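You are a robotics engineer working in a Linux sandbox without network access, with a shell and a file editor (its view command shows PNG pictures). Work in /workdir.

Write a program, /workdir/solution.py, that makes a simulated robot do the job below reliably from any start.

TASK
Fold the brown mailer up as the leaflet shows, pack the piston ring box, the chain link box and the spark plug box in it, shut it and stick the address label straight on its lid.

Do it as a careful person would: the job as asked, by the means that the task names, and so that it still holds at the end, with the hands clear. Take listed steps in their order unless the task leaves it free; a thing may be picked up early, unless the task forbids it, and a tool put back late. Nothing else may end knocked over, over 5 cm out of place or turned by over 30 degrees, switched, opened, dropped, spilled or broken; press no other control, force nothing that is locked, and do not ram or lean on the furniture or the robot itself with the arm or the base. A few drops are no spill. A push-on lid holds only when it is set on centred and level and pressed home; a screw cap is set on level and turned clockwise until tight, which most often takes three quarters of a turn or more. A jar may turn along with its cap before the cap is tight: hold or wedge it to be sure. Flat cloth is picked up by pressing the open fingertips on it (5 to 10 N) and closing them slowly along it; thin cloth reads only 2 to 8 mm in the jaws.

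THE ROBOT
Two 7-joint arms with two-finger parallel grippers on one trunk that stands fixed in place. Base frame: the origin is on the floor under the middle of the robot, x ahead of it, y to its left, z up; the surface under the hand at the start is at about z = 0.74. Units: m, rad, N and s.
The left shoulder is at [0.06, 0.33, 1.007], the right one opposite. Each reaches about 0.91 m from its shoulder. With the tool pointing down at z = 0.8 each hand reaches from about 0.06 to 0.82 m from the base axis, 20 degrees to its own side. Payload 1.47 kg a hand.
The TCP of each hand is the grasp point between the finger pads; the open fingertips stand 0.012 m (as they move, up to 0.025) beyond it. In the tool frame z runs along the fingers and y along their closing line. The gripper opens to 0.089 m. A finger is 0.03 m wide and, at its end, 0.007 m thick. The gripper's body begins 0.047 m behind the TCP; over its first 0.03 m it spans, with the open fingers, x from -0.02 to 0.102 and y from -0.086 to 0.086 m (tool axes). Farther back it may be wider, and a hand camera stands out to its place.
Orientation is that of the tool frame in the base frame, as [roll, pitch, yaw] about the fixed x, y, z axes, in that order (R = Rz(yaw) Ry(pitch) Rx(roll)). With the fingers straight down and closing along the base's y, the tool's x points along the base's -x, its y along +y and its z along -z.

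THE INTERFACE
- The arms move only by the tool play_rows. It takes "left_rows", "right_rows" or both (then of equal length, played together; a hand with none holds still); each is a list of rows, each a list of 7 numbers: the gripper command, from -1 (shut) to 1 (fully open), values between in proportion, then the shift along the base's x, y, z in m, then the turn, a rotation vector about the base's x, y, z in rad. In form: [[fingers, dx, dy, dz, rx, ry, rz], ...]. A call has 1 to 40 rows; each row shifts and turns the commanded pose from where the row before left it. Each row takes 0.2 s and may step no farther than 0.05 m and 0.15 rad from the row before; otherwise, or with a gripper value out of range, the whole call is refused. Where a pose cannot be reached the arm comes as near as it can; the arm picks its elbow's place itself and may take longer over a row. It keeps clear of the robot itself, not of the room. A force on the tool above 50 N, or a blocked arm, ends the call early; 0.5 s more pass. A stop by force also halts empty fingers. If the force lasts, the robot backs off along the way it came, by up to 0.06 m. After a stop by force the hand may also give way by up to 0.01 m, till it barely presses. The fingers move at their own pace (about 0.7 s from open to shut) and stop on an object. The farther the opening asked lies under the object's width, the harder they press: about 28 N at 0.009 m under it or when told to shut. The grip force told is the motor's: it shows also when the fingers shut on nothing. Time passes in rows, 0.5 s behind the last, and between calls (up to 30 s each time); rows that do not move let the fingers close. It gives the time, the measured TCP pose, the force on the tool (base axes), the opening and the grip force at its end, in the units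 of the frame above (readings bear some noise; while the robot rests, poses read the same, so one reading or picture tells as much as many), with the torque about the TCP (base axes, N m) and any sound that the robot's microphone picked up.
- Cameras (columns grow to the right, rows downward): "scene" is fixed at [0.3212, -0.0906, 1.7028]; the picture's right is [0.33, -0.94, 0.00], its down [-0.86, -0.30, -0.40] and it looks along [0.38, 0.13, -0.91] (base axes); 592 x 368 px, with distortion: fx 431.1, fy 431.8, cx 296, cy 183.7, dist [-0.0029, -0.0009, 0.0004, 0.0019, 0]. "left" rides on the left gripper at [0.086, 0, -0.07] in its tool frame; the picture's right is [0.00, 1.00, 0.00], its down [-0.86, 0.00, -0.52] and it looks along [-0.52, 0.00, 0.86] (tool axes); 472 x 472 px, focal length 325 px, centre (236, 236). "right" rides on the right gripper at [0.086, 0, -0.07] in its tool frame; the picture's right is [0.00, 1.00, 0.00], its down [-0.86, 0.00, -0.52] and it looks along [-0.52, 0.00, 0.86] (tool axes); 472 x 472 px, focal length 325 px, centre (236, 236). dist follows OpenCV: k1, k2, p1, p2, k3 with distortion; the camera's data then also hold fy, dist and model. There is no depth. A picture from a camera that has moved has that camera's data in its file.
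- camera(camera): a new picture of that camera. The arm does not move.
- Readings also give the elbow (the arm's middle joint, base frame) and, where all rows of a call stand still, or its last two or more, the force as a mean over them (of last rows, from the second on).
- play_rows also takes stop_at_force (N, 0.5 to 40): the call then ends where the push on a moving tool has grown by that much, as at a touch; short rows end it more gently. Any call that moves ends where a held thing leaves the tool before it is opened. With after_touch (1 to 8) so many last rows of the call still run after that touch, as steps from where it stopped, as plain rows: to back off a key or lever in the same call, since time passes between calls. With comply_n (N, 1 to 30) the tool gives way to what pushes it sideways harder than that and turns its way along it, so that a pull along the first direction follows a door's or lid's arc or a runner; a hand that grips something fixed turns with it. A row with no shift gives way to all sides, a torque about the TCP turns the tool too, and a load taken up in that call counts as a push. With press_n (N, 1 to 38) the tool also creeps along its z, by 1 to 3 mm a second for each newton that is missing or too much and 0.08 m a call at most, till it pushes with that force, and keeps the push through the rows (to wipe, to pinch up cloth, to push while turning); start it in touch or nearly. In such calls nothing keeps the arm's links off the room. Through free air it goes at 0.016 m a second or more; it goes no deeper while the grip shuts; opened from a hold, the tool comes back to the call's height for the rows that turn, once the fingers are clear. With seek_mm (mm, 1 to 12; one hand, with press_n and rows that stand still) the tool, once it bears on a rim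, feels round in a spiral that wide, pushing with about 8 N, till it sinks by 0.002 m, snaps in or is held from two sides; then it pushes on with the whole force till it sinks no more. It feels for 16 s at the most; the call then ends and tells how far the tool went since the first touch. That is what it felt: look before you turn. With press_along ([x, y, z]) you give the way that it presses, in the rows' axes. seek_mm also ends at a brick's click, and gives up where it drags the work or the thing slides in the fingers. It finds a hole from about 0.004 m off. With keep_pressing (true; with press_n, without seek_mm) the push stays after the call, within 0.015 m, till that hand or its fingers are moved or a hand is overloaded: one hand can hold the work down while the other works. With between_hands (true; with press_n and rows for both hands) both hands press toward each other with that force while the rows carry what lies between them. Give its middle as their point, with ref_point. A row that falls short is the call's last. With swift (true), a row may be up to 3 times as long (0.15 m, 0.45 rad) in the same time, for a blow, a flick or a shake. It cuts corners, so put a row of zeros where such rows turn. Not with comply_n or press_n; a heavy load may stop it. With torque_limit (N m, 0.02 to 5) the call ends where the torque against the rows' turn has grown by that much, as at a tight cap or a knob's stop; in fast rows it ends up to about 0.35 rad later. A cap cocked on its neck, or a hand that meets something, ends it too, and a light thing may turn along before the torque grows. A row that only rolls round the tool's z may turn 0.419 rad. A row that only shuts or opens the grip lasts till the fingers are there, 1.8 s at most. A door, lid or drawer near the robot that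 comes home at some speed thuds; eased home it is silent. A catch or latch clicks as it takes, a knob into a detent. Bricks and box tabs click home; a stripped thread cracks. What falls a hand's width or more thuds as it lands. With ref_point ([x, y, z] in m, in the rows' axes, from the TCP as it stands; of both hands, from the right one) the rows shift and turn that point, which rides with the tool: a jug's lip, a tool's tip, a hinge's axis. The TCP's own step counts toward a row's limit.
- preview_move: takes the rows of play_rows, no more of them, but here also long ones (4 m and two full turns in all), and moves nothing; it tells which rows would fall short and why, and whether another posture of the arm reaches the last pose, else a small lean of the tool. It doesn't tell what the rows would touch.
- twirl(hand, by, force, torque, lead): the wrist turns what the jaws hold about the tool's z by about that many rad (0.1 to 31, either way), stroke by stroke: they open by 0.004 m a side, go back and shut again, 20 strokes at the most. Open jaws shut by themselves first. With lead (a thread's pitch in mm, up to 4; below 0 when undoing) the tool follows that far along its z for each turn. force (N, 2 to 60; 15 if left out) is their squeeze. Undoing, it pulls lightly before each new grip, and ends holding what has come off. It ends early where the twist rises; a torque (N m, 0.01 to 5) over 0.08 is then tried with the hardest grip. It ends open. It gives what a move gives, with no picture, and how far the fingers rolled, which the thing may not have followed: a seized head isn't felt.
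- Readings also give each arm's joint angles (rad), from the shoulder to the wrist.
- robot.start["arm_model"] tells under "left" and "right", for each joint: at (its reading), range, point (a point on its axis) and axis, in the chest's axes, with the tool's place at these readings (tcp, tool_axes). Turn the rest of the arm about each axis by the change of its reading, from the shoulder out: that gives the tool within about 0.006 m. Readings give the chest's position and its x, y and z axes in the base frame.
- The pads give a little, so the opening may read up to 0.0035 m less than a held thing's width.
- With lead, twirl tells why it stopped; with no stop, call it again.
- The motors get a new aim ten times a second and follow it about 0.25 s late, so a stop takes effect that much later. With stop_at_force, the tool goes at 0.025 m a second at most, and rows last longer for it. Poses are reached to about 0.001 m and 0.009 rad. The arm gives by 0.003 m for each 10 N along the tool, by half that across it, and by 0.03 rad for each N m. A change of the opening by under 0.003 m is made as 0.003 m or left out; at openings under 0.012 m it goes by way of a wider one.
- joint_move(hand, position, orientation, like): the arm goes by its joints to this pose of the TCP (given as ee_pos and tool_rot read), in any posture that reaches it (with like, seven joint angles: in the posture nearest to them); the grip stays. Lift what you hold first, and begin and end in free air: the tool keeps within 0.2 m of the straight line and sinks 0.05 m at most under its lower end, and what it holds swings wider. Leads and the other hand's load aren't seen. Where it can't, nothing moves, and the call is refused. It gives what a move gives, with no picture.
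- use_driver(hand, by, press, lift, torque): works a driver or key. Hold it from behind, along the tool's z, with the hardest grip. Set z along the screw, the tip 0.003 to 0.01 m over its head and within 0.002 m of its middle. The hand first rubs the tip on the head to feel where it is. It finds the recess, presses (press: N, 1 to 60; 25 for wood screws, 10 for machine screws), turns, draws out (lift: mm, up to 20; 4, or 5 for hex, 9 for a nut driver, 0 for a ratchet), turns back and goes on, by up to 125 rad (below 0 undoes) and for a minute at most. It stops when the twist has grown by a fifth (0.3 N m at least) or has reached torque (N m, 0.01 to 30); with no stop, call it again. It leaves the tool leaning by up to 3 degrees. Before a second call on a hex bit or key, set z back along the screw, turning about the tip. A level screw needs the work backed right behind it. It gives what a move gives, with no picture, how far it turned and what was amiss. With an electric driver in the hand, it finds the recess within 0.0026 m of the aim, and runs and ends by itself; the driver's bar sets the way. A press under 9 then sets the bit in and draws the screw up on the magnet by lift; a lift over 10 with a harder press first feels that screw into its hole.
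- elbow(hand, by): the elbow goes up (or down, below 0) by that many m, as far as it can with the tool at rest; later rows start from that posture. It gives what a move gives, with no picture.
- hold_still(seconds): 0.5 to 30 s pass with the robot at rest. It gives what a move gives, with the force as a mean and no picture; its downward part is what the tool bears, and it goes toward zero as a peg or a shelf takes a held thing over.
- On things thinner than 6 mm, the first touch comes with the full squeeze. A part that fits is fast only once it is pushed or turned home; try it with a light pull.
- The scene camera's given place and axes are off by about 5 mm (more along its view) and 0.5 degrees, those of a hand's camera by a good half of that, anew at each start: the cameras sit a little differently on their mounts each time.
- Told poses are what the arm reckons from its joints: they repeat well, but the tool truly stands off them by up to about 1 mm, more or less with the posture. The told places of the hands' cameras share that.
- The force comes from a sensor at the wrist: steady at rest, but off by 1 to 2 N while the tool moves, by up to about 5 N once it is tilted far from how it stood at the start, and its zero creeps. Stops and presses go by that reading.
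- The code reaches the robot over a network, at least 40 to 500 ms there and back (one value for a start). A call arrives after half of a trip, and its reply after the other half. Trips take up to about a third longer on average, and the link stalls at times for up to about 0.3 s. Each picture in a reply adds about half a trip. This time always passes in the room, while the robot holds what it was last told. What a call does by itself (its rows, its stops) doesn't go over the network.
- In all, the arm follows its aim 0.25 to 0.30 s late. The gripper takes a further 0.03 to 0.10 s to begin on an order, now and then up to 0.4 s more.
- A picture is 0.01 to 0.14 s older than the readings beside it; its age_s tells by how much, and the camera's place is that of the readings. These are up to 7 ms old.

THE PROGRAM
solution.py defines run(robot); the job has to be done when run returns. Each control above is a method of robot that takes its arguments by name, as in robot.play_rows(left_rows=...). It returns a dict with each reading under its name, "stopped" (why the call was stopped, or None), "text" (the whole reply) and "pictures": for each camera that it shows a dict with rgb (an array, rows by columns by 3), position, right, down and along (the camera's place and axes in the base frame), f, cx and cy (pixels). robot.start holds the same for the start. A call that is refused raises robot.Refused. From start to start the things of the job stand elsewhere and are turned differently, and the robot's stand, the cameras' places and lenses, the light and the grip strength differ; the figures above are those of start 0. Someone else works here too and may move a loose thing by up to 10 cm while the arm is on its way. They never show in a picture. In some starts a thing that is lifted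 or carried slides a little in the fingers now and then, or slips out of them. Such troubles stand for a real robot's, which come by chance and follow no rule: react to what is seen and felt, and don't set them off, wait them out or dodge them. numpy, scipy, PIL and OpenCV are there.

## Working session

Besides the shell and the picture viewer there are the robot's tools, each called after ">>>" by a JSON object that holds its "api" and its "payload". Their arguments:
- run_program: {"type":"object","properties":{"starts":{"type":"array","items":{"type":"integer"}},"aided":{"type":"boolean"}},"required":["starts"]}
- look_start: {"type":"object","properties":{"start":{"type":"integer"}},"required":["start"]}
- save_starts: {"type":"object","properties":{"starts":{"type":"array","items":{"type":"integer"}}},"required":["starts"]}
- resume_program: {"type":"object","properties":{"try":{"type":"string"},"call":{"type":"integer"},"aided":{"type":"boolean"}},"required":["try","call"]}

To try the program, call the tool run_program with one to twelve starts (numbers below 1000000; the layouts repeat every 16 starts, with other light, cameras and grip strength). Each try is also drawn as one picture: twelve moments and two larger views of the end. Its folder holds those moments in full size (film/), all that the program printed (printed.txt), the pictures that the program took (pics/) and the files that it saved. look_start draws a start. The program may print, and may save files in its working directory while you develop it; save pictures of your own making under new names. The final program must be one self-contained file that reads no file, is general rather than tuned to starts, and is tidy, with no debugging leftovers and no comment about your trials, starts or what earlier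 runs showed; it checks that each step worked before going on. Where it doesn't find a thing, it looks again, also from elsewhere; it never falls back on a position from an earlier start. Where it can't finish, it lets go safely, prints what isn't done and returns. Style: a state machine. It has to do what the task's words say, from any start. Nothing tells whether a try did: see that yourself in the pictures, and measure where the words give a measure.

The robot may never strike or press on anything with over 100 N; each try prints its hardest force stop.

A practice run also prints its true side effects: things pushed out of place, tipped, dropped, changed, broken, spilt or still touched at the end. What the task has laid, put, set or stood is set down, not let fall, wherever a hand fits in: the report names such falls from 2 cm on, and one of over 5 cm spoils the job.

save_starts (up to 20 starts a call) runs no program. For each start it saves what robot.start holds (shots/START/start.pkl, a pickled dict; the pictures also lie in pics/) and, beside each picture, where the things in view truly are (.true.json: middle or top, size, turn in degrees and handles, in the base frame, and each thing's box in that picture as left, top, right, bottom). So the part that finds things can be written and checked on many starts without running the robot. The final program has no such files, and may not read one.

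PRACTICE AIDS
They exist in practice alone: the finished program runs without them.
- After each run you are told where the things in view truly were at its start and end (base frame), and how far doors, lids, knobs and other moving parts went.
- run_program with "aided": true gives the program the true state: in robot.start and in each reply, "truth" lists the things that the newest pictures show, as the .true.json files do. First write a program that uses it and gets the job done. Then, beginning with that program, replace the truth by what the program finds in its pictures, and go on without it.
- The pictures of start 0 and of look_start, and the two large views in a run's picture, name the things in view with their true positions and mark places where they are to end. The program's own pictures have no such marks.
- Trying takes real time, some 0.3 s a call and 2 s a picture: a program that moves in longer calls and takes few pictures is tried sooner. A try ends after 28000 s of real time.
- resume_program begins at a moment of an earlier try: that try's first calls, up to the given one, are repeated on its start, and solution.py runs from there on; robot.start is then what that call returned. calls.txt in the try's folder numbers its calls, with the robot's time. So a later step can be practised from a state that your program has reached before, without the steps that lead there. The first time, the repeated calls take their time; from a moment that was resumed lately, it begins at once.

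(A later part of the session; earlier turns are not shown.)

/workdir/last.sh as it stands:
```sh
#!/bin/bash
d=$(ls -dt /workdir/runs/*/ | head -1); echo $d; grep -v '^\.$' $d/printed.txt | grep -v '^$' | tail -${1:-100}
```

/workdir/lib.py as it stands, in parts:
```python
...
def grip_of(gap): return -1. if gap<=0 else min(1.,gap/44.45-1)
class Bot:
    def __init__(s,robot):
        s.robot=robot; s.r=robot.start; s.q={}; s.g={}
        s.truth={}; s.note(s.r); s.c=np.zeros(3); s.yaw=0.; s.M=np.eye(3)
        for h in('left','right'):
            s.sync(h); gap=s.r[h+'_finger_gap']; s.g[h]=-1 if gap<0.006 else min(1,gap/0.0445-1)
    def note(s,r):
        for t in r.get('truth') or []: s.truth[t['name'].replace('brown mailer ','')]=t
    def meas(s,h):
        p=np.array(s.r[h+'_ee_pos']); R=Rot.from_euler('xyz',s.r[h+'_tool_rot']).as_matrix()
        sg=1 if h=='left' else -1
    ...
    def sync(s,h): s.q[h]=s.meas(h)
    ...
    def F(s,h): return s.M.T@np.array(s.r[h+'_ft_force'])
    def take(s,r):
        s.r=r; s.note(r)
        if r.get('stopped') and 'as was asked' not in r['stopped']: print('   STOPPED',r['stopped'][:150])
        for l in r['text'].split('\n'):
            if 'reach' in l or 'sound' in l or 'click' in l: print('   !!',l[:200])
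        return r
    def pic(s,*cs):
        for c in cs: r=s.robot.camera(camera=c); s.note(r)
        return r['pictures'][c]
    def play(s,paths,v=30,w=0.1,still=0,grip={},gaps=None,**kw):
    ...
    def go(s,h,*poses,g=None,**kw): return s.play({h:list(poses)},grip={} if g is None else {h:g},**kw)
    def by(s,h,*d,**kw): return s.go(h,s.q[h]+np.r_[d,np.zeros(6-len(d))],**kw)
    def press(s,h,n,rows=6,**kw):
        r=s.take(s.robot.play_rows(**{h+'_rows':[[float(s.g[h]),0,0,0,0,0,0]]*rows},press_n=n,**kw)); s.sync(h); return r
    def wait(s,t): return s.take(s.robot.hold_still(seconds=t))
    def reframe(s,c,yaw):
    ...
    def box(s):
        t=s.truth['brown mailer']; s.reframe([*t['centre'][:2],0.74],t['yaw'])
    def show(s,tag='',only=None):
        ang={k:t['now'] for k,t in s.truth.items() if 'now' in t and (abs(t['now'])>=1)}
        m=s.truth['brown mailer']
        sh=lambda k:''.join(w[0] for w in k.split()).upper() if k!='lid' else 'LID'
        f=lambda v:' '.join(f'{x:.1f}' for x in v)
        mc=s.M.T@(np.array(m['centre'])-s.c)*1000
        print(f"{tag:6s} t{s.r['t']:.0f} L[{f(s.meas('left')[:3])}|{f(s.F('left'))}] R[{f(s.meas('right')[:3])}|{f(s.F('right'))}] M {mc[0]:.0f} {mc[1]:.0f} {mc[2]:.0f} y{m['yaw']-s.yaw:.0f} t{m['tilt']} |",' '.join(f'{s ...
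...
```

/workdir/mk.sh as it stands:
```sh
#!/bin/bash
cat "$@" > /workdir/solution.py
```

View /workdir/tmp/a.png

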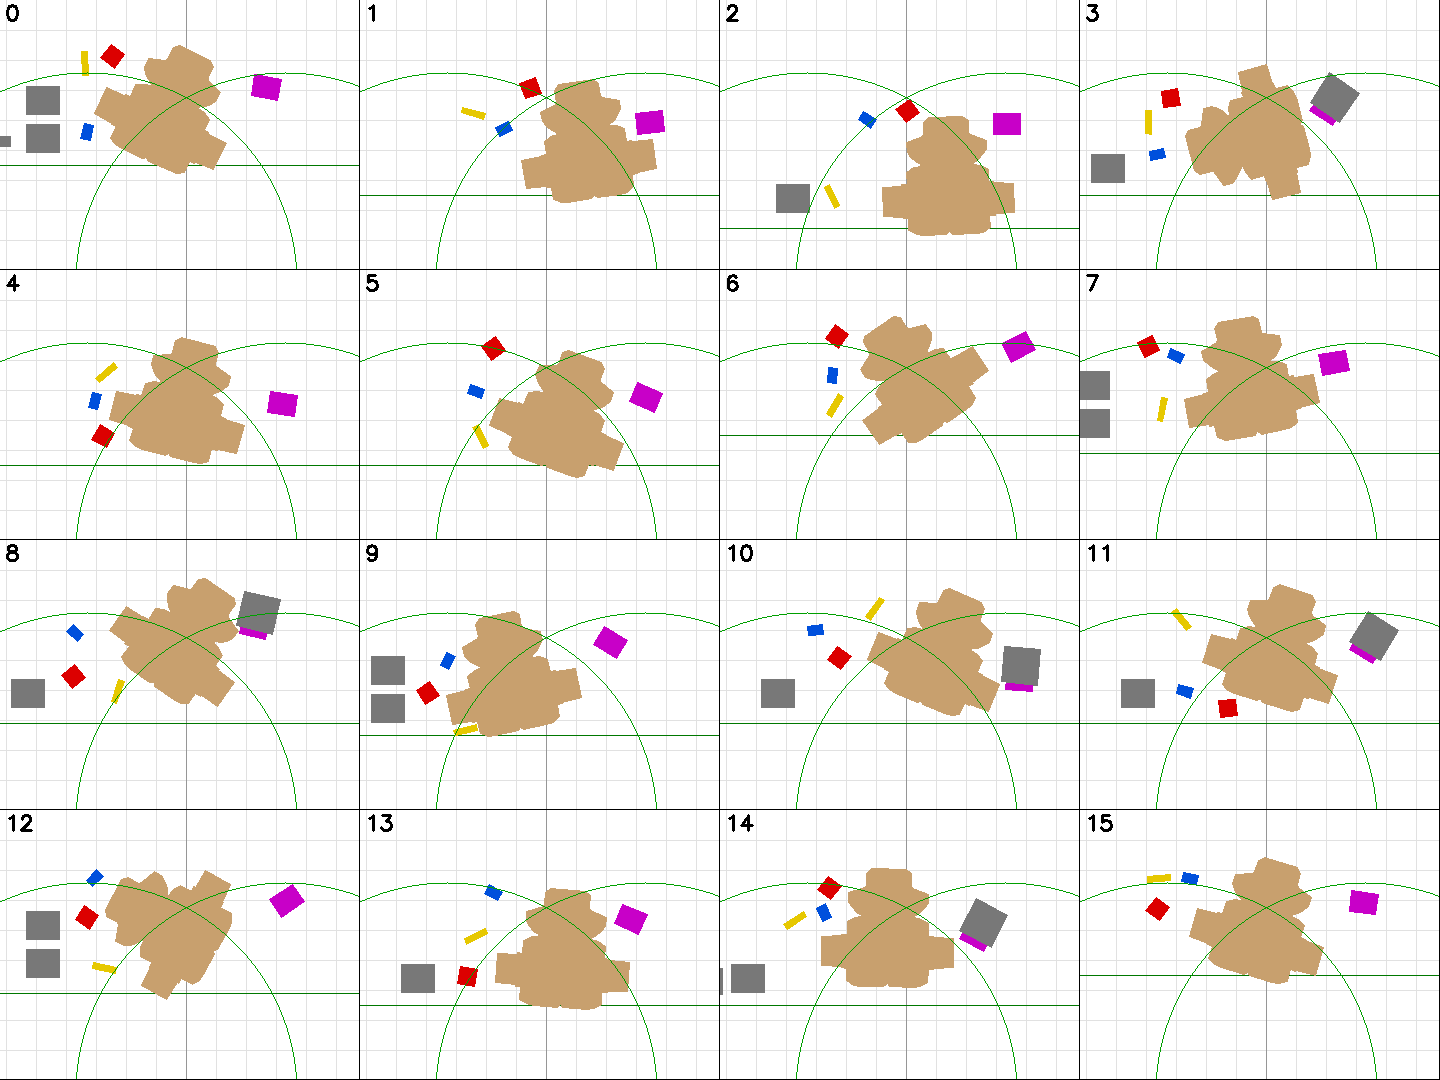

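```bash
cd /workdir && cat > e.py <<'EOF'
def run(robot):
    b=Bot(robot); b.box()
    b.play({'left':[[-250,0,250,0,0,180],[20,45,150,-25,20,180],[20,45,12,-25,20,180]],'right':[[200,-100,250,0,0,270],[40,-140,150,10,0,270],[40,-137,5,0,0,270]]},grip={'left':0,'right':0},w=0.14)
    b.pic('scene')
    b.go('left',[20,38,-9,-25,20,180],v=3,still=2)
    A=lambda k:b.truth[k]['now']
    at=lambda y,z:[40,y-15,z,0,0,270]
    b.go('right',at(-122,-1.0),v=2); e=-116.5+14
    b.go('right',at(e,-1.5),v=3,still=2)
    b.go('right',*[at(e+62*(1-np.cos(t)),62*np.sin(t)) for t in np.radians(np.linspace(0,40,9)[1:])],v=4)
    b.go('right',at(-122,40),at(-122,1),v=10)
    b.box()
    b.go('right',at(-106,1),at(-101,12),at(-91,24),v=5)
    b.go('right',at(-58,30),v=6); b.show('90')
    for y in(-45,-36,-30,-25): b.go('right',at(y,38),v=6,still=1); b.show(str(y))
    b.wait(10)
    b.go('right',at(-100,38),v=10,still=1); b.show('rel')
    w=np.radians(A('front wall'))
    def wall(u,n,s): return [87.5+u,-54-s*np.cos(w)+n*np.sin(w),1.5+s*np.sin(w)+n*np.cos(w),0,np.degrees(w)-90,270]
    b.play({'left':[b.q['left']+[0,0,20,0,0,0],[-30,15,12,-20,0,180],[-30,15,-8,-20,0,180]]},v=10)
    b.go('right',wall(32,-28,32),v=15)
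    b.go('right',*[wall(38*np.cos(t),38*np.sin(t),25) for t in np.radians([-20,10,40,70,95,115])],v=8,still=1); b.show('ear'); b.wait(3)
    b.go('right',wall(15,45,25),wall(40,45,35),wall(40,45,90),v=12); b.show('rel'); b.pic('scene','right')
    b.box()
    at=lambda x,z:[x+15,0,z,0,0,360]
    at=lambda x,z:[x+15,0,z,0,0,0]
    b.go('right',[150,-30,110,0,0,130],at(226,110),v=30,w=0.14); b.go('right',at(226,6)); b.go('right',at(226,-1),v=3)
    e=220-10
    b.go('right',at(e,-1.5),v=3,still=2); b.show('in')
    for a in (10,25,40,55):
        b.go('right',*[at(e-63*(1-np.cos(t)),63*np.sin(t)) for t in np.radians(np.linspace(a-(10 if a==10 else 15),a,4)[1:])],v=4); b.show(str(a))
    b.go('right',at(226,55),at(226,1),v=10); b.show('rel')
    b.go('right',at(211,1),at(206,12),at(196,24),v=5); b.show('up')
    for x,z in[(175,35),(150,40),(125,40),(105,40),(94,40)]: b.go('right',at(x,z),v=6,still=1); b.show(str(x))
    b.pic('scene','right','left')
    b.go('right',at(190,40),at(220,130),v=15); b.show('rel'); b.pic('scene','right','left')
EOF
./mk.sh lib.py e.py
```

```text
(no output)
```

>>> {"api": "run_program", "payload": {"starts": [14], "aided": true}}

```text
start 14: the program ran to its end; ended at 102 s after 45 calls; force stops 11, the hardest at 68 N; side effects: none; picture: runs/020_start14/film.png
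truly, at the start (base frame, m): brown mailer middle [0.528, 0.063, 0.741], turned -91.0 degrees; piston ring box middle [0.742, 0.257, 0.748], turned -129.0 degrees; brown mailer inside top [0.532, 0.062, 0.743], turned -91.0 degrees; chain link box middle [0.659, 0.275, 0.748], turned -154.0 degrees; spark plug box middle [0.634, 0.371, 0.75], turned 124.0 degrees; address label middle [0.582, -0.234, 0.815], turned -118.0 degrees; brown mailer right front ear middle [0.442, -0.047, 0.741], turned to -0.0 degrees (shut 90.0, open 0.0); brown mailer right wall top middle [0.525, -0.095, 0.741], turned to 0.0 degrees (shut 90.0, open 0.0); brown mailer right inner wall middle [0.525, -0.129, 0.741], turned to 0.0 degrees (shut 90.0, open 0.0); brown mailer right outer wall middle [0.526, -0.06, 0.741], turned to -0.0 degrees (shut 90.0, open 0.0); new camshaft middle [0.43, 0.676, 0.768], turned -90.0 degrees; brown mailer right back ear middle [0.61, -0.05, 0.741], turned to 0.0 degrees (shut 90.0, open 0.0); brown mailer front wall middle [0.443, 0.064, 0.741], turned to 0.0 degrees (shut 90.0, open 0.0); label feeder middle [0.625, -0.257, 0.777], turned -118.0 degrees; new cylinder barrel middle [0.44, 0.528, 0.778], turned -90.0 degrees; dowel block middle [0.43, 0.757, 0.749], turned -90.0 degrees
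truly, at the end (base frame, m): brown mailer middle [0.579, 0.064, 0.742], turned -87.0 degrees; piston ring box middle [0.742, 0.257, 0.748], turned -129.0 degrees; brown mailer inside top [0.583, 0.064, 0.743], turned -87.0 degrees; chain link box middle [0.659, 0.275, 0.748], turned -154.0 degrees; spark plug box middle [0.634, 0.371, 0.75], turned 124.0 degrees; address label middle [0.582, -0.234, 0.815], turned -118.0 degrees; brown mailer front wall middle [0.501, 0.06, 0.761], turned to 39.8 degrees (shut 90.0, open 0.0); brown mailer left outer wall middle [0.572, 0.187, 0.742], turned to -0.0 degrees (shut 90.0, open 0.0); brown mailer left front ear middle [0.496, 0.171, 0.761], turned to 0.1 degrees (shut 90.0, open 0.0); brown mailer back wall middle [0.665, 0.069, 0.742], turned to -0.0 degrees (shut 90.0, open 0.0); brown mailer left wall top middle [0.57, 0.221, 0.742], turned to 0.0 degrees (shut 90.0, open 0.0); brown mailer left back ear middle [0.657, 0.18, 0.742], turned to 0.0 degrees (shut 90.0, open 0.0); label feeder middle [0.625, -0.257, 0.777], turned -118.0 degrees; brown mailer right inner wall middle [0.59, -0.127, 0.742], turned to -0.0 degrees (shut 90.0, open 0.0); brown mailer left inner wall middle [0.568, 0.256, 0.742], turned to -0.0 degrees (shut 90.0, open 0.0); brown mailer right front ear middle [0.508, -0.051, 0.761], turned to 0.1 degrees (shut 90.0, open 0.0)
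truly, parts that move: brown mailer right front ear turns from 90 (shut) to 0 (open) degrees: -0 at the start, -0 to 0.1 on the way, 0.1 at the end; brown mailer right wall top turns from 90 (shut) to 0 (open) degrees: 0 at the start, 0 to 0 on the way, -0 at the end; brown mailer right inner wall turns from 90 (shut) to 0 (open) degrees: 0 at the start, 0 to 0 on the way, -0 at the end; brown mailer right outer wall turns from 90 (shut) to 0 (open) degrees: -0 at the start, -0 to 0.3 on the way, 0.1 at the end; brown mailer right back ear turns from 90 (shut) to 0 (open) degrees: 0 at the start, 0 to 0.2 on the way, 0.2 at the end; brown mailer front wall turns from 90 (shut) to 0 (open) degrees: 0 at the start, 0 to 72.9 on the way, 39.8 at the end; brown mailer back wall turns from 90 (shut) to 0 (open) degrees: -0 at the start, -0 to 1.7 on the way, -0 at the end; brown mailer lid turns from 90 (shut) to 0 (open) degrees: -0 at the start, -0.1 to -0 on the way, 0 at the end
passed its limit at 52 N (the readings are from after the stop); the commanded pose is now the m
   STOPPED stopped in row 11 (right hand): the force on the tool passed its limit at 55 N (the readings are from after the stop); the commanded pose is now the m
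in     t75 L[-29.0 -16.6 10.0|-0.0 -0.2 -0.2] R[240.0 10.0 74.4|-0.4 -2.8 5.2] M 0 0 2 y0 t0 | FW=40
   STOPPED stopped in row 9 (right hand): the force on the tool passed its limit at 56 N (the readings are from after the stop); the commanded pose is now the me
10     t77 L[-29.0 -16.7 10.0|0.2 0.1 0.0] R[240.2 11.7 74.1|0.1 -3.3 6.5] M 0 0 2 y0 t0 | FW=40
   STOPPED stopped in row 9 (right hand): the force on the tool passed its limit at 56 N (the readings are from after the stop); the commanded pose is now the me
25     t79 L[-29.1 -16.6 10.0|0.5 0.2 -0.2] R[239.7 12.5 74.1|0.0 -3.7 6.4] M 0 0 2 y0 t0 | FW=40
   STOPPED stopped in row 9 (right hand): the force on the tool passed its limit at 52 N (the readings are from after the stop); the commanded pose is now the me
40     t82 L[-29.1 -16.6 10.0|0.5 0.4 -0.3] R[238.7 14.0 74.3|-0.4 -2.7 6.0] M 0 0 2 y0 t0 | FW=40
   STOPPED stopped in row 9 (right hand): the force on the tool passed its limit at 50 N (the readings are from after the stop); the commanded pose is now the me
55     t84 L[-29.0 -16.7 9.8|0.4 -0.1 -0.2] R[231.6 15.5 73.8|-0.3 -2.1 4.3] M 0 0 2 y0 t0 | FW=40
   STOPPED stopped in row 6 (right hand): the force on the tool passed its limit at 68 N (the readings are from after the stop); the commanded pose is now the me
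rel    t86 L[-28.9 -16.8 10.0|0.3 -0.1 -0.2] R[234.0 13.7 74.5|0.4 -2.5 6.3] M 0 0 2 y0 t0 | FW=40
   STOPPED stopped in row 8 (right hand): the force on the tool passed its limit at 58 N (the readings are from after the stop); the commanded pose is now the me
up     t88 L[-29.0 -16.5 10.0|0.3 -0.1 -0.1] R[233.3 14.1 74.3|-0.6 -1.5 4.4] M 0 0 2 y0 t0 | FW=40
175    t91 L[-28.9 -16.7 9.8|0.2 -0.0 0.0] R[190.3 0.1 33.2|0.1 0.4 0.2] M 0 0 2 y0 t0 | FW=40
150    t93 L[-28.9 -16.7 9.8|0.2 -0.0 0.0] R[165.5 0.7 38.6|0.1 0.3 0.1] M 0 0 2 y0 t0 | FW=40
125    t95 L[-28.9 -16.7 9.8|0.2 0.1 -0.1] R[140.4 0.3 38.3|0.1 0.2 0.2] M 0 0 2 y0 t0 | FW=40
105    t96 L[-28.9 -16.6 9.8|0.1 -0.0 -0.3] R[120.1 0.6 39.3|0.2 0.1 -0.1] M 0 0 2 y0 t0 | FW=40
94     t98 L[-28.9 -16.7 9.8|0.1 0.1 -0.3] R[109.2 -0.1 39.1|0.1 0.2 0.0] M 0 0 2 y0 t0 | FW=40
rel    t102 L[-28.9 -16.6 9.8|0.1 -0.1 0.0] R[235.0 0.7 128.8|0.3 -0.0 0.2] M 0 0 2 y0 t0 | FW=40
```

```bash
cd /workdir && ./last.sh 100 | head -14 | cut -c1-200; cat runs/020_start14/calls.txt | head -22 | tr '\n' ';'
```

```text
/workdir/runs/020_start14/
   STOPPED stopped in row 8 (left hand): the force on the tool passed its limit at 50 N (the readings are from after the stop); the commanded pose is now the mea
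90     t24 L[19.2 45.6 10.6|-0.3 2.8 4.2] R[39.4 -79.3 27.3|1.0 -8.9 -0.1] M -2 45 3 y3 t2 | BW=2 FW=24
-45    t26 L[19.2 44.3 9.4|-0.5 1.4 2.8] R[37.4 -64.6 38.8|-0.3 -7.8 3.6] M -2 45 1 y3 t0 | FW=49
-36    t27 L[19.4 44.2 9.4|-0.2 1.1 3.0] R[38.1 -53.3 38.6|-0.7 -4.7 1.6] M -2 45 1 y3 t0 | FW=61
-30    t28 L[19.4 44.2 9.4|-0.2 1.0 3.1] R[38.4 -47.0 38.9|-0.5 -4.2 1.8] M -2 45 1 y3 t0 | FW=68
-25    t29 L[19.3 44.0 9.4|-0.6 1.0 3.1] R[38.5 -42.3 38.5|-1.0 -3.8 1.4] M -2 45 1 y3 t0 | FW=72
rel    t42 L[19.5 43.9 9.4|-0.4 0.5 3.2] R[40.0 -115.7 37.8|-0.2 0.4 -0.1] M -2 45 1 y3 t0 | FW=41
   STOPPED stopped in row 9 (right hand): the force on the tool passed its limit at 50 N (the readings are from after the stop); the commanded pose is now the me
ear    t52 L[-30.0 26.8 9.9|0.2 -0.0 -0.3] R[70.3 -51.7 44.7|1.6 -2.8 1.7] M -16 47 1 y0 t0 | FW=36
rel    t58 L[-30.0 27.0 9.8|0.2 0.1 -0.2] R[127.0 -92.5 94.7|0.6 0.4 -0.3] M -2 45 2 y3 t0 | FW=40
   STOPPED stopped in row 4 (right hand): the force on the tool passed its limit at 60 N (the readings are from after the stop); the commanded pose is now the me
   STOPPED stopped in row 10 (right hand): the force on the tool passed its limit at 52 N (the readings are from after the stop); the commanded pose is now the m
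   STOPPED stopped in row 11 (right hand): the force on the tool passed its limit at 55 N (the readings are from after the stop); the commanded pose is now the m
1 6.9 s play_rows;2 7.0 s camera;3 9.7 s play_rows;4 10.9 s play_rows;5 13.4 s play_rows;6 17.2 s play_rows;7 19.5 s play_rows;8 21.6 s play_rows;9 24.4 s play_rows;10 25.8 s play_rows;11 27.1 s play_rows;12 28.1 s play_rows;13 29.2 s play_rows;14 39.8 s hold_still;15 42.2 s play_rows;16 44.9 s play_rows;17 47.2 s play_rows;18 51.6 s play_rows;19 55.2 s hold_still;20 58.1 s play_rows;21 58.2 s camera;22 58.3 s camera;
```

View /workdir/runs/020_start14/film.png

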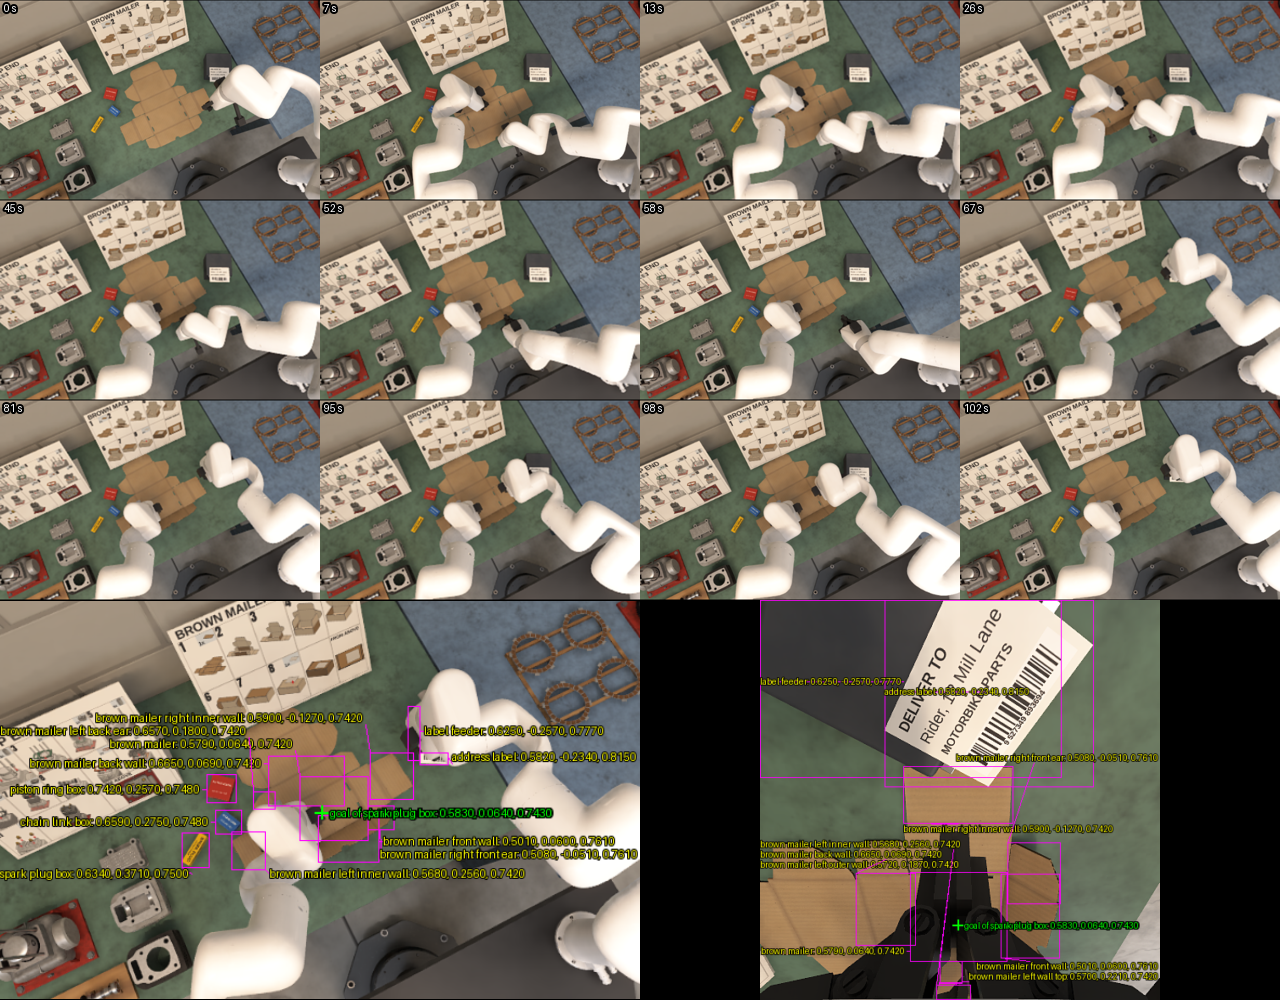

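```bash
cd /workdir && python3 - <<'EOF'
s=open('lib.py').read()
s=s.replace("print('   STOPPED',r['stopped'][:150])","print('   STOPPED',r['stopped'][:150]); s.show('stop'); assert s.lax")
s=s.replace("class Bot:\n","class Bot:\n    lax=False\n")
s=s.replace("    def wait(s,t)","""    def hold(s,h,x,y,lx,ly,az,n=25,z=3):
        z+=4.8*np.sin(np.radians(np.hypot(lx,ly)))+4
        s.go(h,[x,y,z+12,lx,ly,az],w=0.14); s.go(h,[x,y,z,lx,ly,az],v=8)
        s.press(h,n,rows=10,press_along=[0,0,-1],keep_pressing=True)
    def unhold(s,h,up=25):
        s.by(h,0,0,up,v=10,still=1); s.sync(h)
    def wait(s,t)""")
s=s.replace("if 'reach' in l or 'sound' in l or 'click' in l","if 'reach' in l or 'sound' in l or 'click' in l or 'heard' in l")
open('lib.py','w').write(s)
EOF
cat > e.py <<'EOF'
def run(robot):
    b=Bot(robot); b.box()
    b.play({'left':[[-250,0,250,0,0,180],[20,38,150,-25,20,180]],'right':[[200,-100,250,0,0,270],[40,-140,150,10,0,270],[40,-137,8,0,0,270]]*1}if 0 else{'left':[[-250,0,250,0,0,180],[20,38,150,-25,20,180]],'right':[[200,-100,250,0,0,270],[40,-140,100,0,0,270]]},grip={'left':0,'right':0},w=0.14)
    b.hold('left',20,38,-25,20,180,28); b.show('hold'); print(b.r['text'][-600:])
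    b.pic('scene'); b.box()
    A=lambda k:b.truth[k]['now']
    at=lambda y,z:[40,y-15,z,0,0,270]
    b.go('right',at(-120,8)); b.go('right',at(-120,0.5),v=2); e=-115+12
    b.go('right',at(e,0.5),v=3,still=2); b.show('in')
    b.go('right',*[at(e+61*(1-np.cos(t)),61*np.sin(t)) for t in np.radians(np.linspace(0,40,9)[1:])],v=4); b.show('40')
    b.go('right',at(-122,40),at(-122,1),v=10); b.show('rel')
    b.box(); assert A('front wall')>8
    b.go('right',at(-106,1),at(-101,12),at(-91,24),v=5)
    b.go('right',at(-58,30),v=6); b.show('90')
    for y in(-45,-36,-30,-25): b.go('right',at(y,38),v=6,still=1); b.show(str(y))
    b.wait(10)
    b.go('right',at(-100,38),v=10,still=1); b.show('rel')
    w=np.radians(A('front wall'))
    def wall(u,n,s): return [87.5+u,-54-s*np.cos(w)+n*np.sin(w),1.5+s*np.sin(w)+n*np.cos(w),0,np.degrees(w)-90,270]
    b.unhold('left'); b.hold('left',-30,10,-20,0,180); b.box()
    b.go('right',wall(32,-28,32),v=15)
    b.go('right',*[wall(38*np.cos(t),38*np.sin(t),25) for t in np.radians([-20,10,40,70,95,115])],v=8,still=1); b.show('ear'); b.wait(3)
    b.go('right',wall(15,45,25),wall(40,45,35),wall(40,45,90),v=12); b.show('rel'); b.pic('scene','right')
    b.box()
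    at=lambda x,z:[x+15,0,z,0,0,0]
    b.go('right',[150,-30,110,0,0,130],at(226,110),v=30,w=0.14); b.go('right',at(226,6)); b.go('right',at(226,-1),v=3)
    e=220-10
    b.go('right',at(e,-1.5),v=3,still=2); b.show('in')
    for a in (10,25,40,55):
        b.go('right',*[at(e-63*(1-np.cos(t)),63*np.sin(t)) for t in np.radians(np.linspace(a-(10 if a==10 else 15),a,4)[1:])],v=4); b.show(str(a))
    b.go('right',at(226,55),at(226,1),v=10); b.show('rel')
    b.go('right',at(211,1),at(206,12),at(196,24),v=5); b.show('up')
    for x,z in[(175,35),(150,40),(125,40),(105,40),(94,40)]: b.go('right',at(x,z),v=6,still=1); b.show(str(x))
    b.pic('scene','right','left')
    b.go('right',at(190,40),at(220,130),v=15); b.show('rel'); b.pic('scene','right','left')
EOF
./mk.sh lib.py e.py
```

```text
(no output)
```

>>> {"api": "run_program", "payload": {"starts": [13], "aided": true}}

```text
start 13: the program crashed; ended at 28 s after 11 calls; force stops 0; side effects: parcel is still touched; picture: runs/021_start13/film.png
truly, at the start (base frame, m): brown mailer middle [0.459, -0.053, 0.741], turned -94.0 degrees; piston ring box middle [0.447, 0.264, 0.748], turned -10.0 degrees; brown mailer inside top [0.463, -0.053, 0.743], turned -94.0 degrees; chain link box middle [0.726, 0.177, 0.748], turned 61.0 degrees; spark plug box middle [0.581, 0.235, 0.75], turned -64.0 degrees; address label middle [0.638, -0.281, 0.815], turned -114.0 degrees; brown mailer right outer wall middle [0.45, -0.175, 0.741], turned to -0.0 degrees (shut 90.0, open 0.0); brown mailer right wall top middle [0.447, -0.21, 0.741], turned to 0.0 degrees (shut 90.0, open 0.0); brown mailer right front ear middle [0.367, -0.158, 0.741], turned to -0.0 degrees (shut 90.0, open 0.0);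 brown mailer right inner wall middle [0.445, -0.244, 0.741], turned to 0.0 degrees (shut 90.0, open 0.0); brown mailer right back ear middle [0.535, -0.17, 0.741], turned to 0.0 degrees (shut 90.0, open 0.0); brown mailer front wall middle [0.374, -0.047, 0.741], turned to 0.0 degrees (shut 90.0, open 0.0); brown mailer left inner wall middle [0.473, 0.138, 0.741], turned to 0.0 degrees (shut 90.0, open 0.0); new cylinder barrel middle [0.44, 0.428, 0.778], turned -90.0 degrees; brown mailer back wall middle [0.544, -0.059, 0.741], turned to -0.0 degrees (shut 90.0, open 0.0); brown mailer left wall top middle [0.47, 0.104, 0.741], turned to 0.0 degrees (shut 90.0, open 0.0)
truly, at the end (base frame, m): brown mailer middle [0.468, -0.056, 0.741], turned -93.0 degrees; piston ring box middle [0.447, 0.264, 0.748], turned -10.0 degrees; brown mailer inside top [0.472, -0.056, 0.743], turned -93.0 degrees; chain link box middle [0.726, 0.177, 0.748], turned 61.0 degrees; spark plug box middle [0.581, 0.235, 0.75], turned -64.0 degrees; address label middle [0.638, -0.281, 0.815], turned -114.0 degrees; brown mailer back wall middle [0.553, -0.061, 0.742], turned to 0.2 degrees (shut 90.0, open 0.0); brown mailer front wall middle [0.383, -0.052, 0.744], turned to 3.7 degrees (shut 90.0, open 0.0); brown mailer right front ear middle [0.378, -0.163, 0.743], turned to 0.0 degrees (shut 90.0, open 0.0); brown mailer right back ear middle [0.546, -0.172, 0.742], turned to 0.1 degrees (shut 90.0, open 0.0); brown mailer right outer wall middle [0.461, -0.179, 0.742], turned to 0.3 degrees (shut 90.0, open 0.0); brown mailer lid middle [0.637, -0.065, 0.742], turned to -0.0 degrees (shut 90.0, open 0.0); brown mailer left back ear middle [0.558, 0.05, 0.742], turned to 0.0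 degrees (shut 90.0, open 0.0); brown mailer left outer wall middle [0.475, 0.066, 0.742], turned to 0.2 degrees (shut 90.0, open 0.0); brown mailer right wall top middle [0.459, -0.213, 0.742], turned to -0.0 degrees (shut 90.0, open 0.0); brown mailer right lid wing middle [0.632, -0.168, 0.742], turned to 0.0 degrees (shut 90.0, open 0.0)
truly, parts that move: brown mailer right outer wall turns from 90 (shut) to 0 (open) degrees: -0 at the start, -0 to 0.3 on the way, 0.3 at the end; brown mailer right wall top turns from 90 (shut) to 0 (open) degrees: 0 at the start, 0 to 0 on the way, -0 at the end; brown mailer right front ear turns from 90 (shut) to 0 (open) degrees: -0 at the start, -0 to -0 on the way, 0 at the end; brown mailer right inner wall turns from 90 (shut) to 0 (open) degrees: 0 at the start, 0 to 0 on the way, 0 at the end; brown mailer right back ear turns from 90 (shut) to 0 (open) degrees: 0 at the start, 0 to 0.1 on the way, 0.1 at the end; brown mailer front wall turns from 90 (shut) to 0 (open) degrees: 0 at the start, 0 to 3.7 on the way, 3.7 at the end; brown mailer left inner wall turns from 90 (shut) to 0 (open) degrees: 0 at the start, 0 to 0 on the way, 0 at the end; brown mailer back wall turns from 90 (shut) to 0 (open) degrees: -0 at the start, -0 to 0.2 on the way, 0.2 at the end
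hold   t16 L[21.7 40.5 8.9|-5.3 -6.4 28.0] R[40.3 -140.4 100.3|0.2 0.5 -0.1] M 1 1 1 y0 t0 | 
4, 0.78, -0.033, 1.543, 0.675, 1.056, 1.63]
left_elbow: [0.265, 0.1989, 1.178]
right_ee_pos: [0.3161, -0.0834, 0.8648]
right_tool_rot: [3.14, 0.003, 3.074]
right_ft_force: [0.5, -0.2, -0.1]
right_mean force: [0.5, -0.2, -0.06]
right_torque: [0.03, 0.06, 0.01]
right_finger_gap: 0.0
right_finger_force: 19.8
right_joint angles: [1.201, -0.246, -0.44, 2.599, -0.15, 0.77, -2.192]
right_elbow: [0.0722, -0.3619, 1.3032]
left joints allow a turn about the tool's z of: [5.585, -1.571]
chest position: [-0.0007, 0.0004, 1.0071]
chest axes: [[1.0, 0.0, 0.0006], [0.0, 1.0, -0.0002], [-0.0006, 0.0002, 1.0]]
in     t22 L[21.2 42.9 8.9|-3.7 -2.4 28.2] R[41.6 -127.6 -0.5|1.8 -16.8 4.5] M 1 4 1 y0 t0 | 
40     t26 L[21.4 46.6 9.0|-1.7 3.1 27.0] R[39.7 -103.9 39.4|-0.0 0.2 0.2] M 1 8 1 y1 t0 | FW=4
rel    t28 L[21.4 46.6 9.0|-1.8 3.2 26.9] R[40.5 -137.2 1.2|-0.1 0.4 -0.1] M 1 8 1 y1 t0 | FW=4
Traceback (most recent call last):
  File "solution.py", line 120, in run
    b.box(); assert A('front wall')>8
                    ^^^^^^^^^^^^^^^^^
AssertionError
```

```bash
cd /workdir && python3 - <<'EOF'
s=open('lib.py').read()
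s=s.replace("    def wait(s,t)","""    def shove(s,h,n,along,steps):
        \"\"\"rows (mailer mm) under a steady push\"\"\"
        rows=[[float(s.g[h]),*map(float,np.round(s.M@np.array(d)/1000,4)),0,0,0] for d in steps]
        r=s.take(s.robot.play_rows(**{h+'_rows':rows},press_n=n,press_along=[float(x) for x in s.M@np.array(along,float)])); s.sync(h); return r
    def wait(s,t)""")
open('lib.py','w').write(s)
EOF
cat > e.py <<'EOF'
def run(robot):
    b=Bot(robot); b.box()
    b.play({'left':[[-250,0,250,0,0,180],[20,30,150,-25,10,180]],'right':[[200,-100,250,0,0,270],[40,-140,100,0,0,270]]},grip={'left':0,'right':0},w=0.14)
    b.hold('left',20,30,-25,10,180,35); b.show('hold')
    b.pic('scene'); b.box()
    A=lambda k:b.truth[k]['now']
    def pry(h,p,d,az,r,n,angles):
        p=np.array([*p,0.]); d=np.array([*d,0.]); 
        b.go(h,[*(p-19*d+[0,0,10]),0,0,az]); b.go(h,[*(p-19*d),0,0,az],v=4)
        b.shove(h,n,d,[[0,0,0]]*8); b.show('in')
        for a0,a1 in zip(angles,angles[1:]):
            t=np.radians(np.linspace(a0,a1,int(np.radians(a1-a0)*r/3)+2))
            P=np.outer(r*(1-np.cos(t)),d)+np.outer(r*np.sin(t),[0,0,1])
            b.shove(h,n,d,np.diff(P,axis=0)); b.show(str(a1))
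        b.go(h,[*(p-22*d+[0,0,b.q[h][2]]),0,0,az],v=10,still=1); b.sync(h); b.show('rel')
    pry('right',(40,-115),(0,1),270,61,9,[0,15,30,45])
    b.unhold('left'); b.go('right',[150,-60,150,0,0,130],[240,0,110,0,0,0],w=0.14);b.hold('left',-10,0,-25,0,180,35); b.pic('right'); b.box()
    pry('right',(220,0),(-1,0),0,63,7,[0,15,30,45,60])
EOF
./mk.sh lib.py e.py
```

```text
(no output)
```

>>> {"api": "run_program", "payload": {"starts": [13], "aided": true}}

```text
start 13: the program crashed; ended at 21 s after 9 calls; force stops 1, the hardest at 50 N; side effects: parcel is still touched; picture: runs/022_start13/film.png
truly, at the start (base frame, m): brown mailer middle [0.459, -0.053, 0.741], turned -94.0 degrees; piston ring box middle [0.447, 0.264, 0.748], turned -10.0 degrees; brown mailer inside top [0.463, -0.053, 0.743], turned -94.0 degrees; chain link box middle [0.726, 0.177, 0.748], turned 61.0 degrees; spark plug box middle [0.581, 0.235, 0.75], turned -64.0 degrees; address label middle [0.638, -0.281, 0.815], turned -114.0 degrees; brown mailer right outer wall middle [0.45, -0.175, 0.741], turned to -0.0 degrees (shut 90.0, open 0.0); brown mailer right wall top middle [0.447, -0.21, 0.741], turned to 0.0 degrees (shut 90.0, open 0.0); brown mailer right front ear middle [0.367, -0.158, 0.741], turned to -0.0 degrees (shut 90.0, open 0.0); brown mailer right inner wall middle [0.445, -0.244, 0.741], turned to 0.0 degrees (shut 90.0, open 0.0); brown mailer right back ear middle [0.535, -0.17, 0.741], turned to 0.0 degrees (shut 90.0, open 0.0); brown mailer front wall middle [0.374, -0.047, 0.741], turned to 0.0 degrees (shut 90.0, open 0.0); brown mailer left inner wall middle [0.473, 0.138, 0.741], turned to 0.0 degrees (shut 90.0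, open 0.0); new cylinder barrel middle [0.44, 0.428, 0.778], turned -90.0 degrees; brown mailer back wall middle [0.544, -0.059, 0.741], turned to -0.0 degrees (shut 90.0, open 0.0); brown mailer left wall top middle [0.47, 0.104, 0.741], turned to 0.0 degrees (shut 90.0, open 0.0)
truly, at the end (base frame, m): brown mailer middle [0.464, -0.055, 0.741], turned -94.0 degrees; piston ring box middle [0.447, 0.264, 0.748], turned -10.0 degrees; brown mailer inside top [0.468, -0.056, 0.743], turned -94.0 degrees; chain link box middle [0.726, 0.177, 0.748], turned 61.0 degrees; spark plug box middle [0.581, 0.235, 0.75], turned -64.0 degrees; address label middle [0.638, -0.281, 0.815], turned -114.0 degrees; brown mailer back wall middle [0.549, -0.061, 0.742], turned to 0.0 degrees (shut 90.0, open 0.0); brown mailer front wall middle [0.379, -0.05, 0.742], turned to 0.0 degrees (shut 90.0, open 0.0); brown mailer right front ear middle [0.373, -0.161, 0.742], turned to 0.0 degrees (shut 90.0, open 0.0); brown mailer right back ear middle [0.54, -0.172, 0.742], turned to 0.1 degrees (shut 90.0, open 0.0); brown mailer right outer wall middle [0.456, -0.178, 0.742], turned to 0.1 degrees (shut 90.0, open 0.0); brown mailer left back ear middle [0.555, 0.05, 0.742], turned to 0.0 degrees (shut 90.0, open 0.0); brown mailer lid middle [0.633, -0.066, 0.742], turned to -0.0 degrees (shut 90.0, open 0.0); brown mailer left outer wall middle [0.472, 0.067, 0.742], turned to 0.2 degrees (shut 90.0, open 0.0); brown mailer right wall top middle [0.453, -0.212, 0.742], turned to -0.0 degrees (shut 90.0, open 0.0); brown mailer left front ear middle [0.387, 0.061, 0.742], turned to 0.0 degrees (shut 90.0, open 0.0)
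truly, parts that move: brown mailer right outer wall turns from 90 (shut) to 0 (open) degrees: -0 at the start, -0 to 0.1 on the way, 0.1 at the end; brown mailer right wall top turns from 90 (shut) to 0 (open) degrees: 0 at the start, 0 to 0 on the way, -0 at the end; brown mailer right front ear turns from 90 (shut) to 0 (open) degrees: -0 at the start, -0 to -0 on the way, 0 at the end; brown mailer right inner wall turns from 90 (shut) to 0 (open) degrees: 0 at the start, 0 to 0 on the way, 0 at the end; brown mailer right back ear turns from 90 (shut) to 0 (open) degrees: 0 at the start, 0 to 0.1 on the way, 0.1 at the end; brown mailer front wall turns from 90 (shut) to 0 (open) degrees: 0 at the start, 0 to 0.1 on the way, 0 at the end; brown mailer left inner wall turns from 90 (shut) to 0 (open) degrees: 0 at the start, 0 to 0 on the way, 0 at the end; brown mailer back wall turns from 90 (shut) to 0 (open) degrees: -0 at the start, -0 to 0.1 on the way, 0 at the end
hold   t16 L[22.5 33.5 8.8|-6.1 -9.4 34.6] R[39.7 -140.9 100.1|0.1 0.1 0.1] M 2 2 1 y0 t0 | 
   STOPPED stopped in row 4 (left hand): the force on the tool passed its limit at 50 N (the readings are from after the stop); the commanded pose is now the mea
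stop   t21 L[19.9 32.9 9.5|-1.0 -0.1 2.7] R[40.5 -129.9 0.0|0.3 0.3 0.0] M -0 3 1 y0 t0 | 
Traceback (most recent call last):
  File "solution.py", line 128, in run
    pry('right',(40,-115),(0,1),270,61,9,[0,15,30,45])
    ~~~^^^^^^^^^^^^^^^^^^^^^^^^^^^^^^^^^^^^^^^^^^^^^^^
  File "solution.py", line 122, in pry
    b.shove(h,n,d,[[0,0,0]]*8); b.show('in')
    ~~~~~~~^^^^^^^^^^^^^^^^^^^
  File "solution.py", line 95, in shove
    r=s.take(s.robot.play_rows(**{h+'_rows':rows},press_n=n,press_along=[float(x) for x in s.M@np.array(along,float)])); s.sync(h); return r
  File "solution.py", line 43, in take
    if r.get('stopped') and 'as was asked' not in r['stopped']: print('   STOPPED',r['stopped'][:150]); s.show('stop'); assert s.lax
                                                                                                                               ^^^^^
AssertionError
```

```bash
cd /workdir && python3 - <<'EOF'
s=open('lib.py').read()
a=s.index("    def hold(s,h"); e=s.index("    def unhold")
s=s[:a]+"""    def hold(s,h,x,y,lx,ly,az,n=25,side=(0,0),z=3):
        z+=4.8*np.sin(np.radians(np.hypot(lx,ly)))
        s.go(h,[x,y,z+20,lx,ly,az],w=0.14); s.go(h,[x,y,z+5,lx,ly,az],v=10,still=1); F0=s.F(h)
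        s.go(h,[x,y,z-2,lx,ly,az],v=4,still=1)
        for i in range(8):
            e=s.F(h)-F0-np.array([*side,n])
            if abs(e[2])<2.5 and np.hypot(*e[:2])<3: break
            s.by(h,*np.clip(e*[0.5,0.5,0.25],-4,4),v=5,still=1)
        print('  hold',i,s.q[h][:3].round(1))
"""+s[e:]
open('lib.py','w').write(s)
EOF
sed -i "s/b.hold('left',20,30,-25,10,180,35)/b.hold('left',20,30,-25,10,180,32,(0,4))/; s/b.hold('left',-10,0,-25,0,180,35)/b.hold('left',-10,0,-25,0,180,30,(-3,0))/" e.py; ./mk.sh lib.py e.py
```

```text
(no output)
```

>>> {"api": "run_program", "payload": {"starts": [13], "aided": true}}

```text
start 13: the program ran to its end; ended at 74 s after 41 calls; force stops 0; side effects: parcel is still touched; picture: runs/023_start13/film.png
truly, at the start (base frame, m): brown mailer middle [0.459, -0.053, 0.741], turned -94.0 degrees; piston ring box middle [0.447, 0.264, 0.748], turned -10.0 degrees; brown mailer inside top [0.463, -0.053, 0.743], turned -94.0 degrees; chain link box middle [0.726, 0.177, 0.748], turned 61.0 degrees; spark plug box middle [0.581, 0.235, 0.75], turned -64.0 degrees; address label middle [0.638, -0.281, 0.815], turned -114.0 degrees; brown mailer right outer wall middle [0.45, -0.175, 0.741], turned to -0.0 degrees (shut 90.0, open 0.0); brown mailer right wall top middle [0.447, -0.21, 0.741], turned to 0.0 degrees (shut 90.0, open 0.0); brown mailer right front ear middle [0.367, -0.158, 0.741], turned to -0.0 degrees (shut 90.0, open 0.0); brown mailer right inner wall middle [0.445, -0.244, 0.741], turned to 0.0 degrees (shut 90.0, open 0.0); brown mailer right back ear middle [0.535, -0.17, 0.741], turned to 0.0 degrees (shut 90.0, open 0.0); brown mailer front wall middle [0.374, -0.047,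 0.741], turned to 0.0 degrees (shut 90.0, open 0.0); brown mailer left inner wall middle [0.473, 0.138, 0.741], turned to 0.0 degrees (shut 90.0, open 0.0); new cylinder barrel middle [0.44, 0.428, 0.778], turned -90.0 degrees; brown mailer back wall middle [0.544, -0.059, 0.741], turned to -0.0 degrees (shut 90.0, open 0.0); brown mailer left wall top middle [0.47, 0.104, 0.741], turned to 0.0 degrees (shut 90.0, open 0.0)
truly, at the end (base frame, m): brown mailer middle [0.454, -0.052, 0.741], turned -94.0 degrees; piston ring box middle [0.447, 0.264, 0.748], turned -10.0 degrees; brown mailer inside top [0.458, -0.052, 0.743], turned -94.0 degrees; chain link box middle [0.726, 0.177, 0.748], turned 61.0 degrees; spark plug box middle [0.581, 0.235, 0.75], turned -64.0 degrees; address label middle [0.638, -0.281, 0.815], turned -114.0 degrees; brown mailer right inner wall middle [0.44, -0.242, 0.75], turned to 1.9 degrees (shut 90.0, open 0.0); brown mailer back wall middle [0.539, -0.058, 0.741], turned to 0.0 degrees (shut 90.0, open 0.0); brown mailer front wall middle [0.369, -0.046, 0.742], turned to 0.1 degrees (shut 90.0, open 0.0); brown mailer left outer wall middle [0.463, 0.07, 0.741], turned to 0.0 degrees (shut 90.0, open 0.0); brown mailer right wall top middle [0.442, -0.209, 0.742], turned to 11.9 degrees (shut 90.0, open 0.0); brown mailer left back ear middle [0.546, 0.053, 0.742], turned to 0.0 degrees (shut 90.0, open 0.0); brown mailer left front ear middle [0.378, 0.065, 0.742], turned to 0.0 degrees (shut 90.0, open 0.0); brown mailer right outer wall middle [0.445, -0.174, 0.742], turned to 0.0 degrees (shut 90.0, open 0.0); brown mailer left wall top middle [0.465, 0.105, 0.742], turned to -0.0 degrees (shut 90.0, open 0.0); brown mailer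 right back ear middle [0.53, -0.169, 0.742], turned to 0.0 degrees (shut 90.0, open 0.0)
truly, parts that move: brown mailer right outer wall turns from 90 (shut) to 0 (open) degrees: -0 at the start, -0 to 3.5 on the way, 0 at the end; brown mailer right wall top turns from 90 (shut) to 0 (open) degrees: 0 at the start, 0 to 35.9 on the way, 11.9 at the end; brown mailer right front ear turns from 90 (shut) to 0 (open) degrees: -0 at the start, -0 to -0 on the way, 0 at the end; brown mailer right inner wall turns from 90 (shut) to 0 (open) degrees: 0 at the start, 0 to 16.7 on the way, 1.9 at the end; brown mailer right back ear turns from 90 (shut) to 0 (open) degrees: 0 at the start, 0 to 0 on the way, 0 at the end; brown mailer front wall turns from 90 (shut) to 0 (open) degrees: 0 at the start, 0 to 12.1 on the way, 0.1 at the end; brown mailer left inner wall turns from 90 (shut) to 0 (open) degrees: 0 at the start, 0 to 0 on the way, 0 at the end; brown mailer back wall turns from 90 (shut) to 0 (open) degrees: -0 at the start, -0 to -0 on the way, 0 at the end
  hold 7 [ 16.7  18.5 -15.1]
hold   t24 L[20.9 31.0 8.8|-0.7 2.1 31.8] R[40.6 -140.7 100.0|0.3 0.2 -0.1] M 1 1 1 y0 t0 | 
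in     t30 L[20.0 30.0 8.8|-0.5 2.6 31.3] R[39.8 -132.3 0.2|-1.1 -9.9 2.9] M 0 0 1 y0 t0 | 
15     t32 L[20.0 30.0 8.8|-0.4 2.4 31.5] R[39.9 -130.7 13.4|-1.4 -8.3 -1.7] M 0 0 1 y0 t0 | FW=12
30     t34 L[20.0 30.1 8.8|-0.7 2.3 31.8] R[40.6 -105.3 31.2|-0.0 0.2 -0.1] M 0 0 1 y0 t0 | 
45     t36 L[20.0 30.1 8.8|-0.7 2.2 32.0] R[40.6 -72.2 43.1|-0.1 0.1 0.0] M 0 0 1 y0 t0 | 
rel    t38 L[20.0 30.1 8.8|-0.6 2.4 31.6] R[39.3 -137.7 43.1|-0.1 0.5 0.3] M 0 0 1 y0 t0 | 
  hold 6 [-10.4  -6.2  -9.8]
in     t64 L[-7.9 8.1 8.7|-3.7 -1.6 28.1] R[236.5 0.7 0.3|7.1 -0.9 2.9] M 0 0 1 y0 t0 | 
15     t66 L[-7.9 8.1 8.7|-3.9 -1.7 28.3] R[235.3 0.7 16.2|7.2 0.7 0.7] M 0 0 1 y0 t0 | RIW=5 ROW=2 RWT=5
30     t68 L[-7.9 8.1 8.7|-3.7 -1.4 28.0] R[230.4 0.4 32.1|6.2 0.8 1.0] M 0 0 1 y0 t0 | RIW=11 ROW=3 RWT=12
45     t70 L[-7.9 8.1 8.7|-3.8 -1.4 28.0] R[223.0 0.8 45.2|4.9 0.3 1.3] M 0 0 1 y0 t0 | RIW=16 ROW=4 RWT=20
60     t72 L[-7.9 8.1 8.7|-3.8 -1.5 28.0] R[211.0 0.6 54.8|3.3 0.1 1.6] M 0 0 1 y0 t0 | RIW=17 RWT=36
rel    t74 L[-7.9 8.1 8.7|-3.8 -1.6 28.1] R[240.3 0.0 54.2|-0.2 0.3 0.2] M 0 0 1 y0 t0 | RIW=2 RWT=12
```

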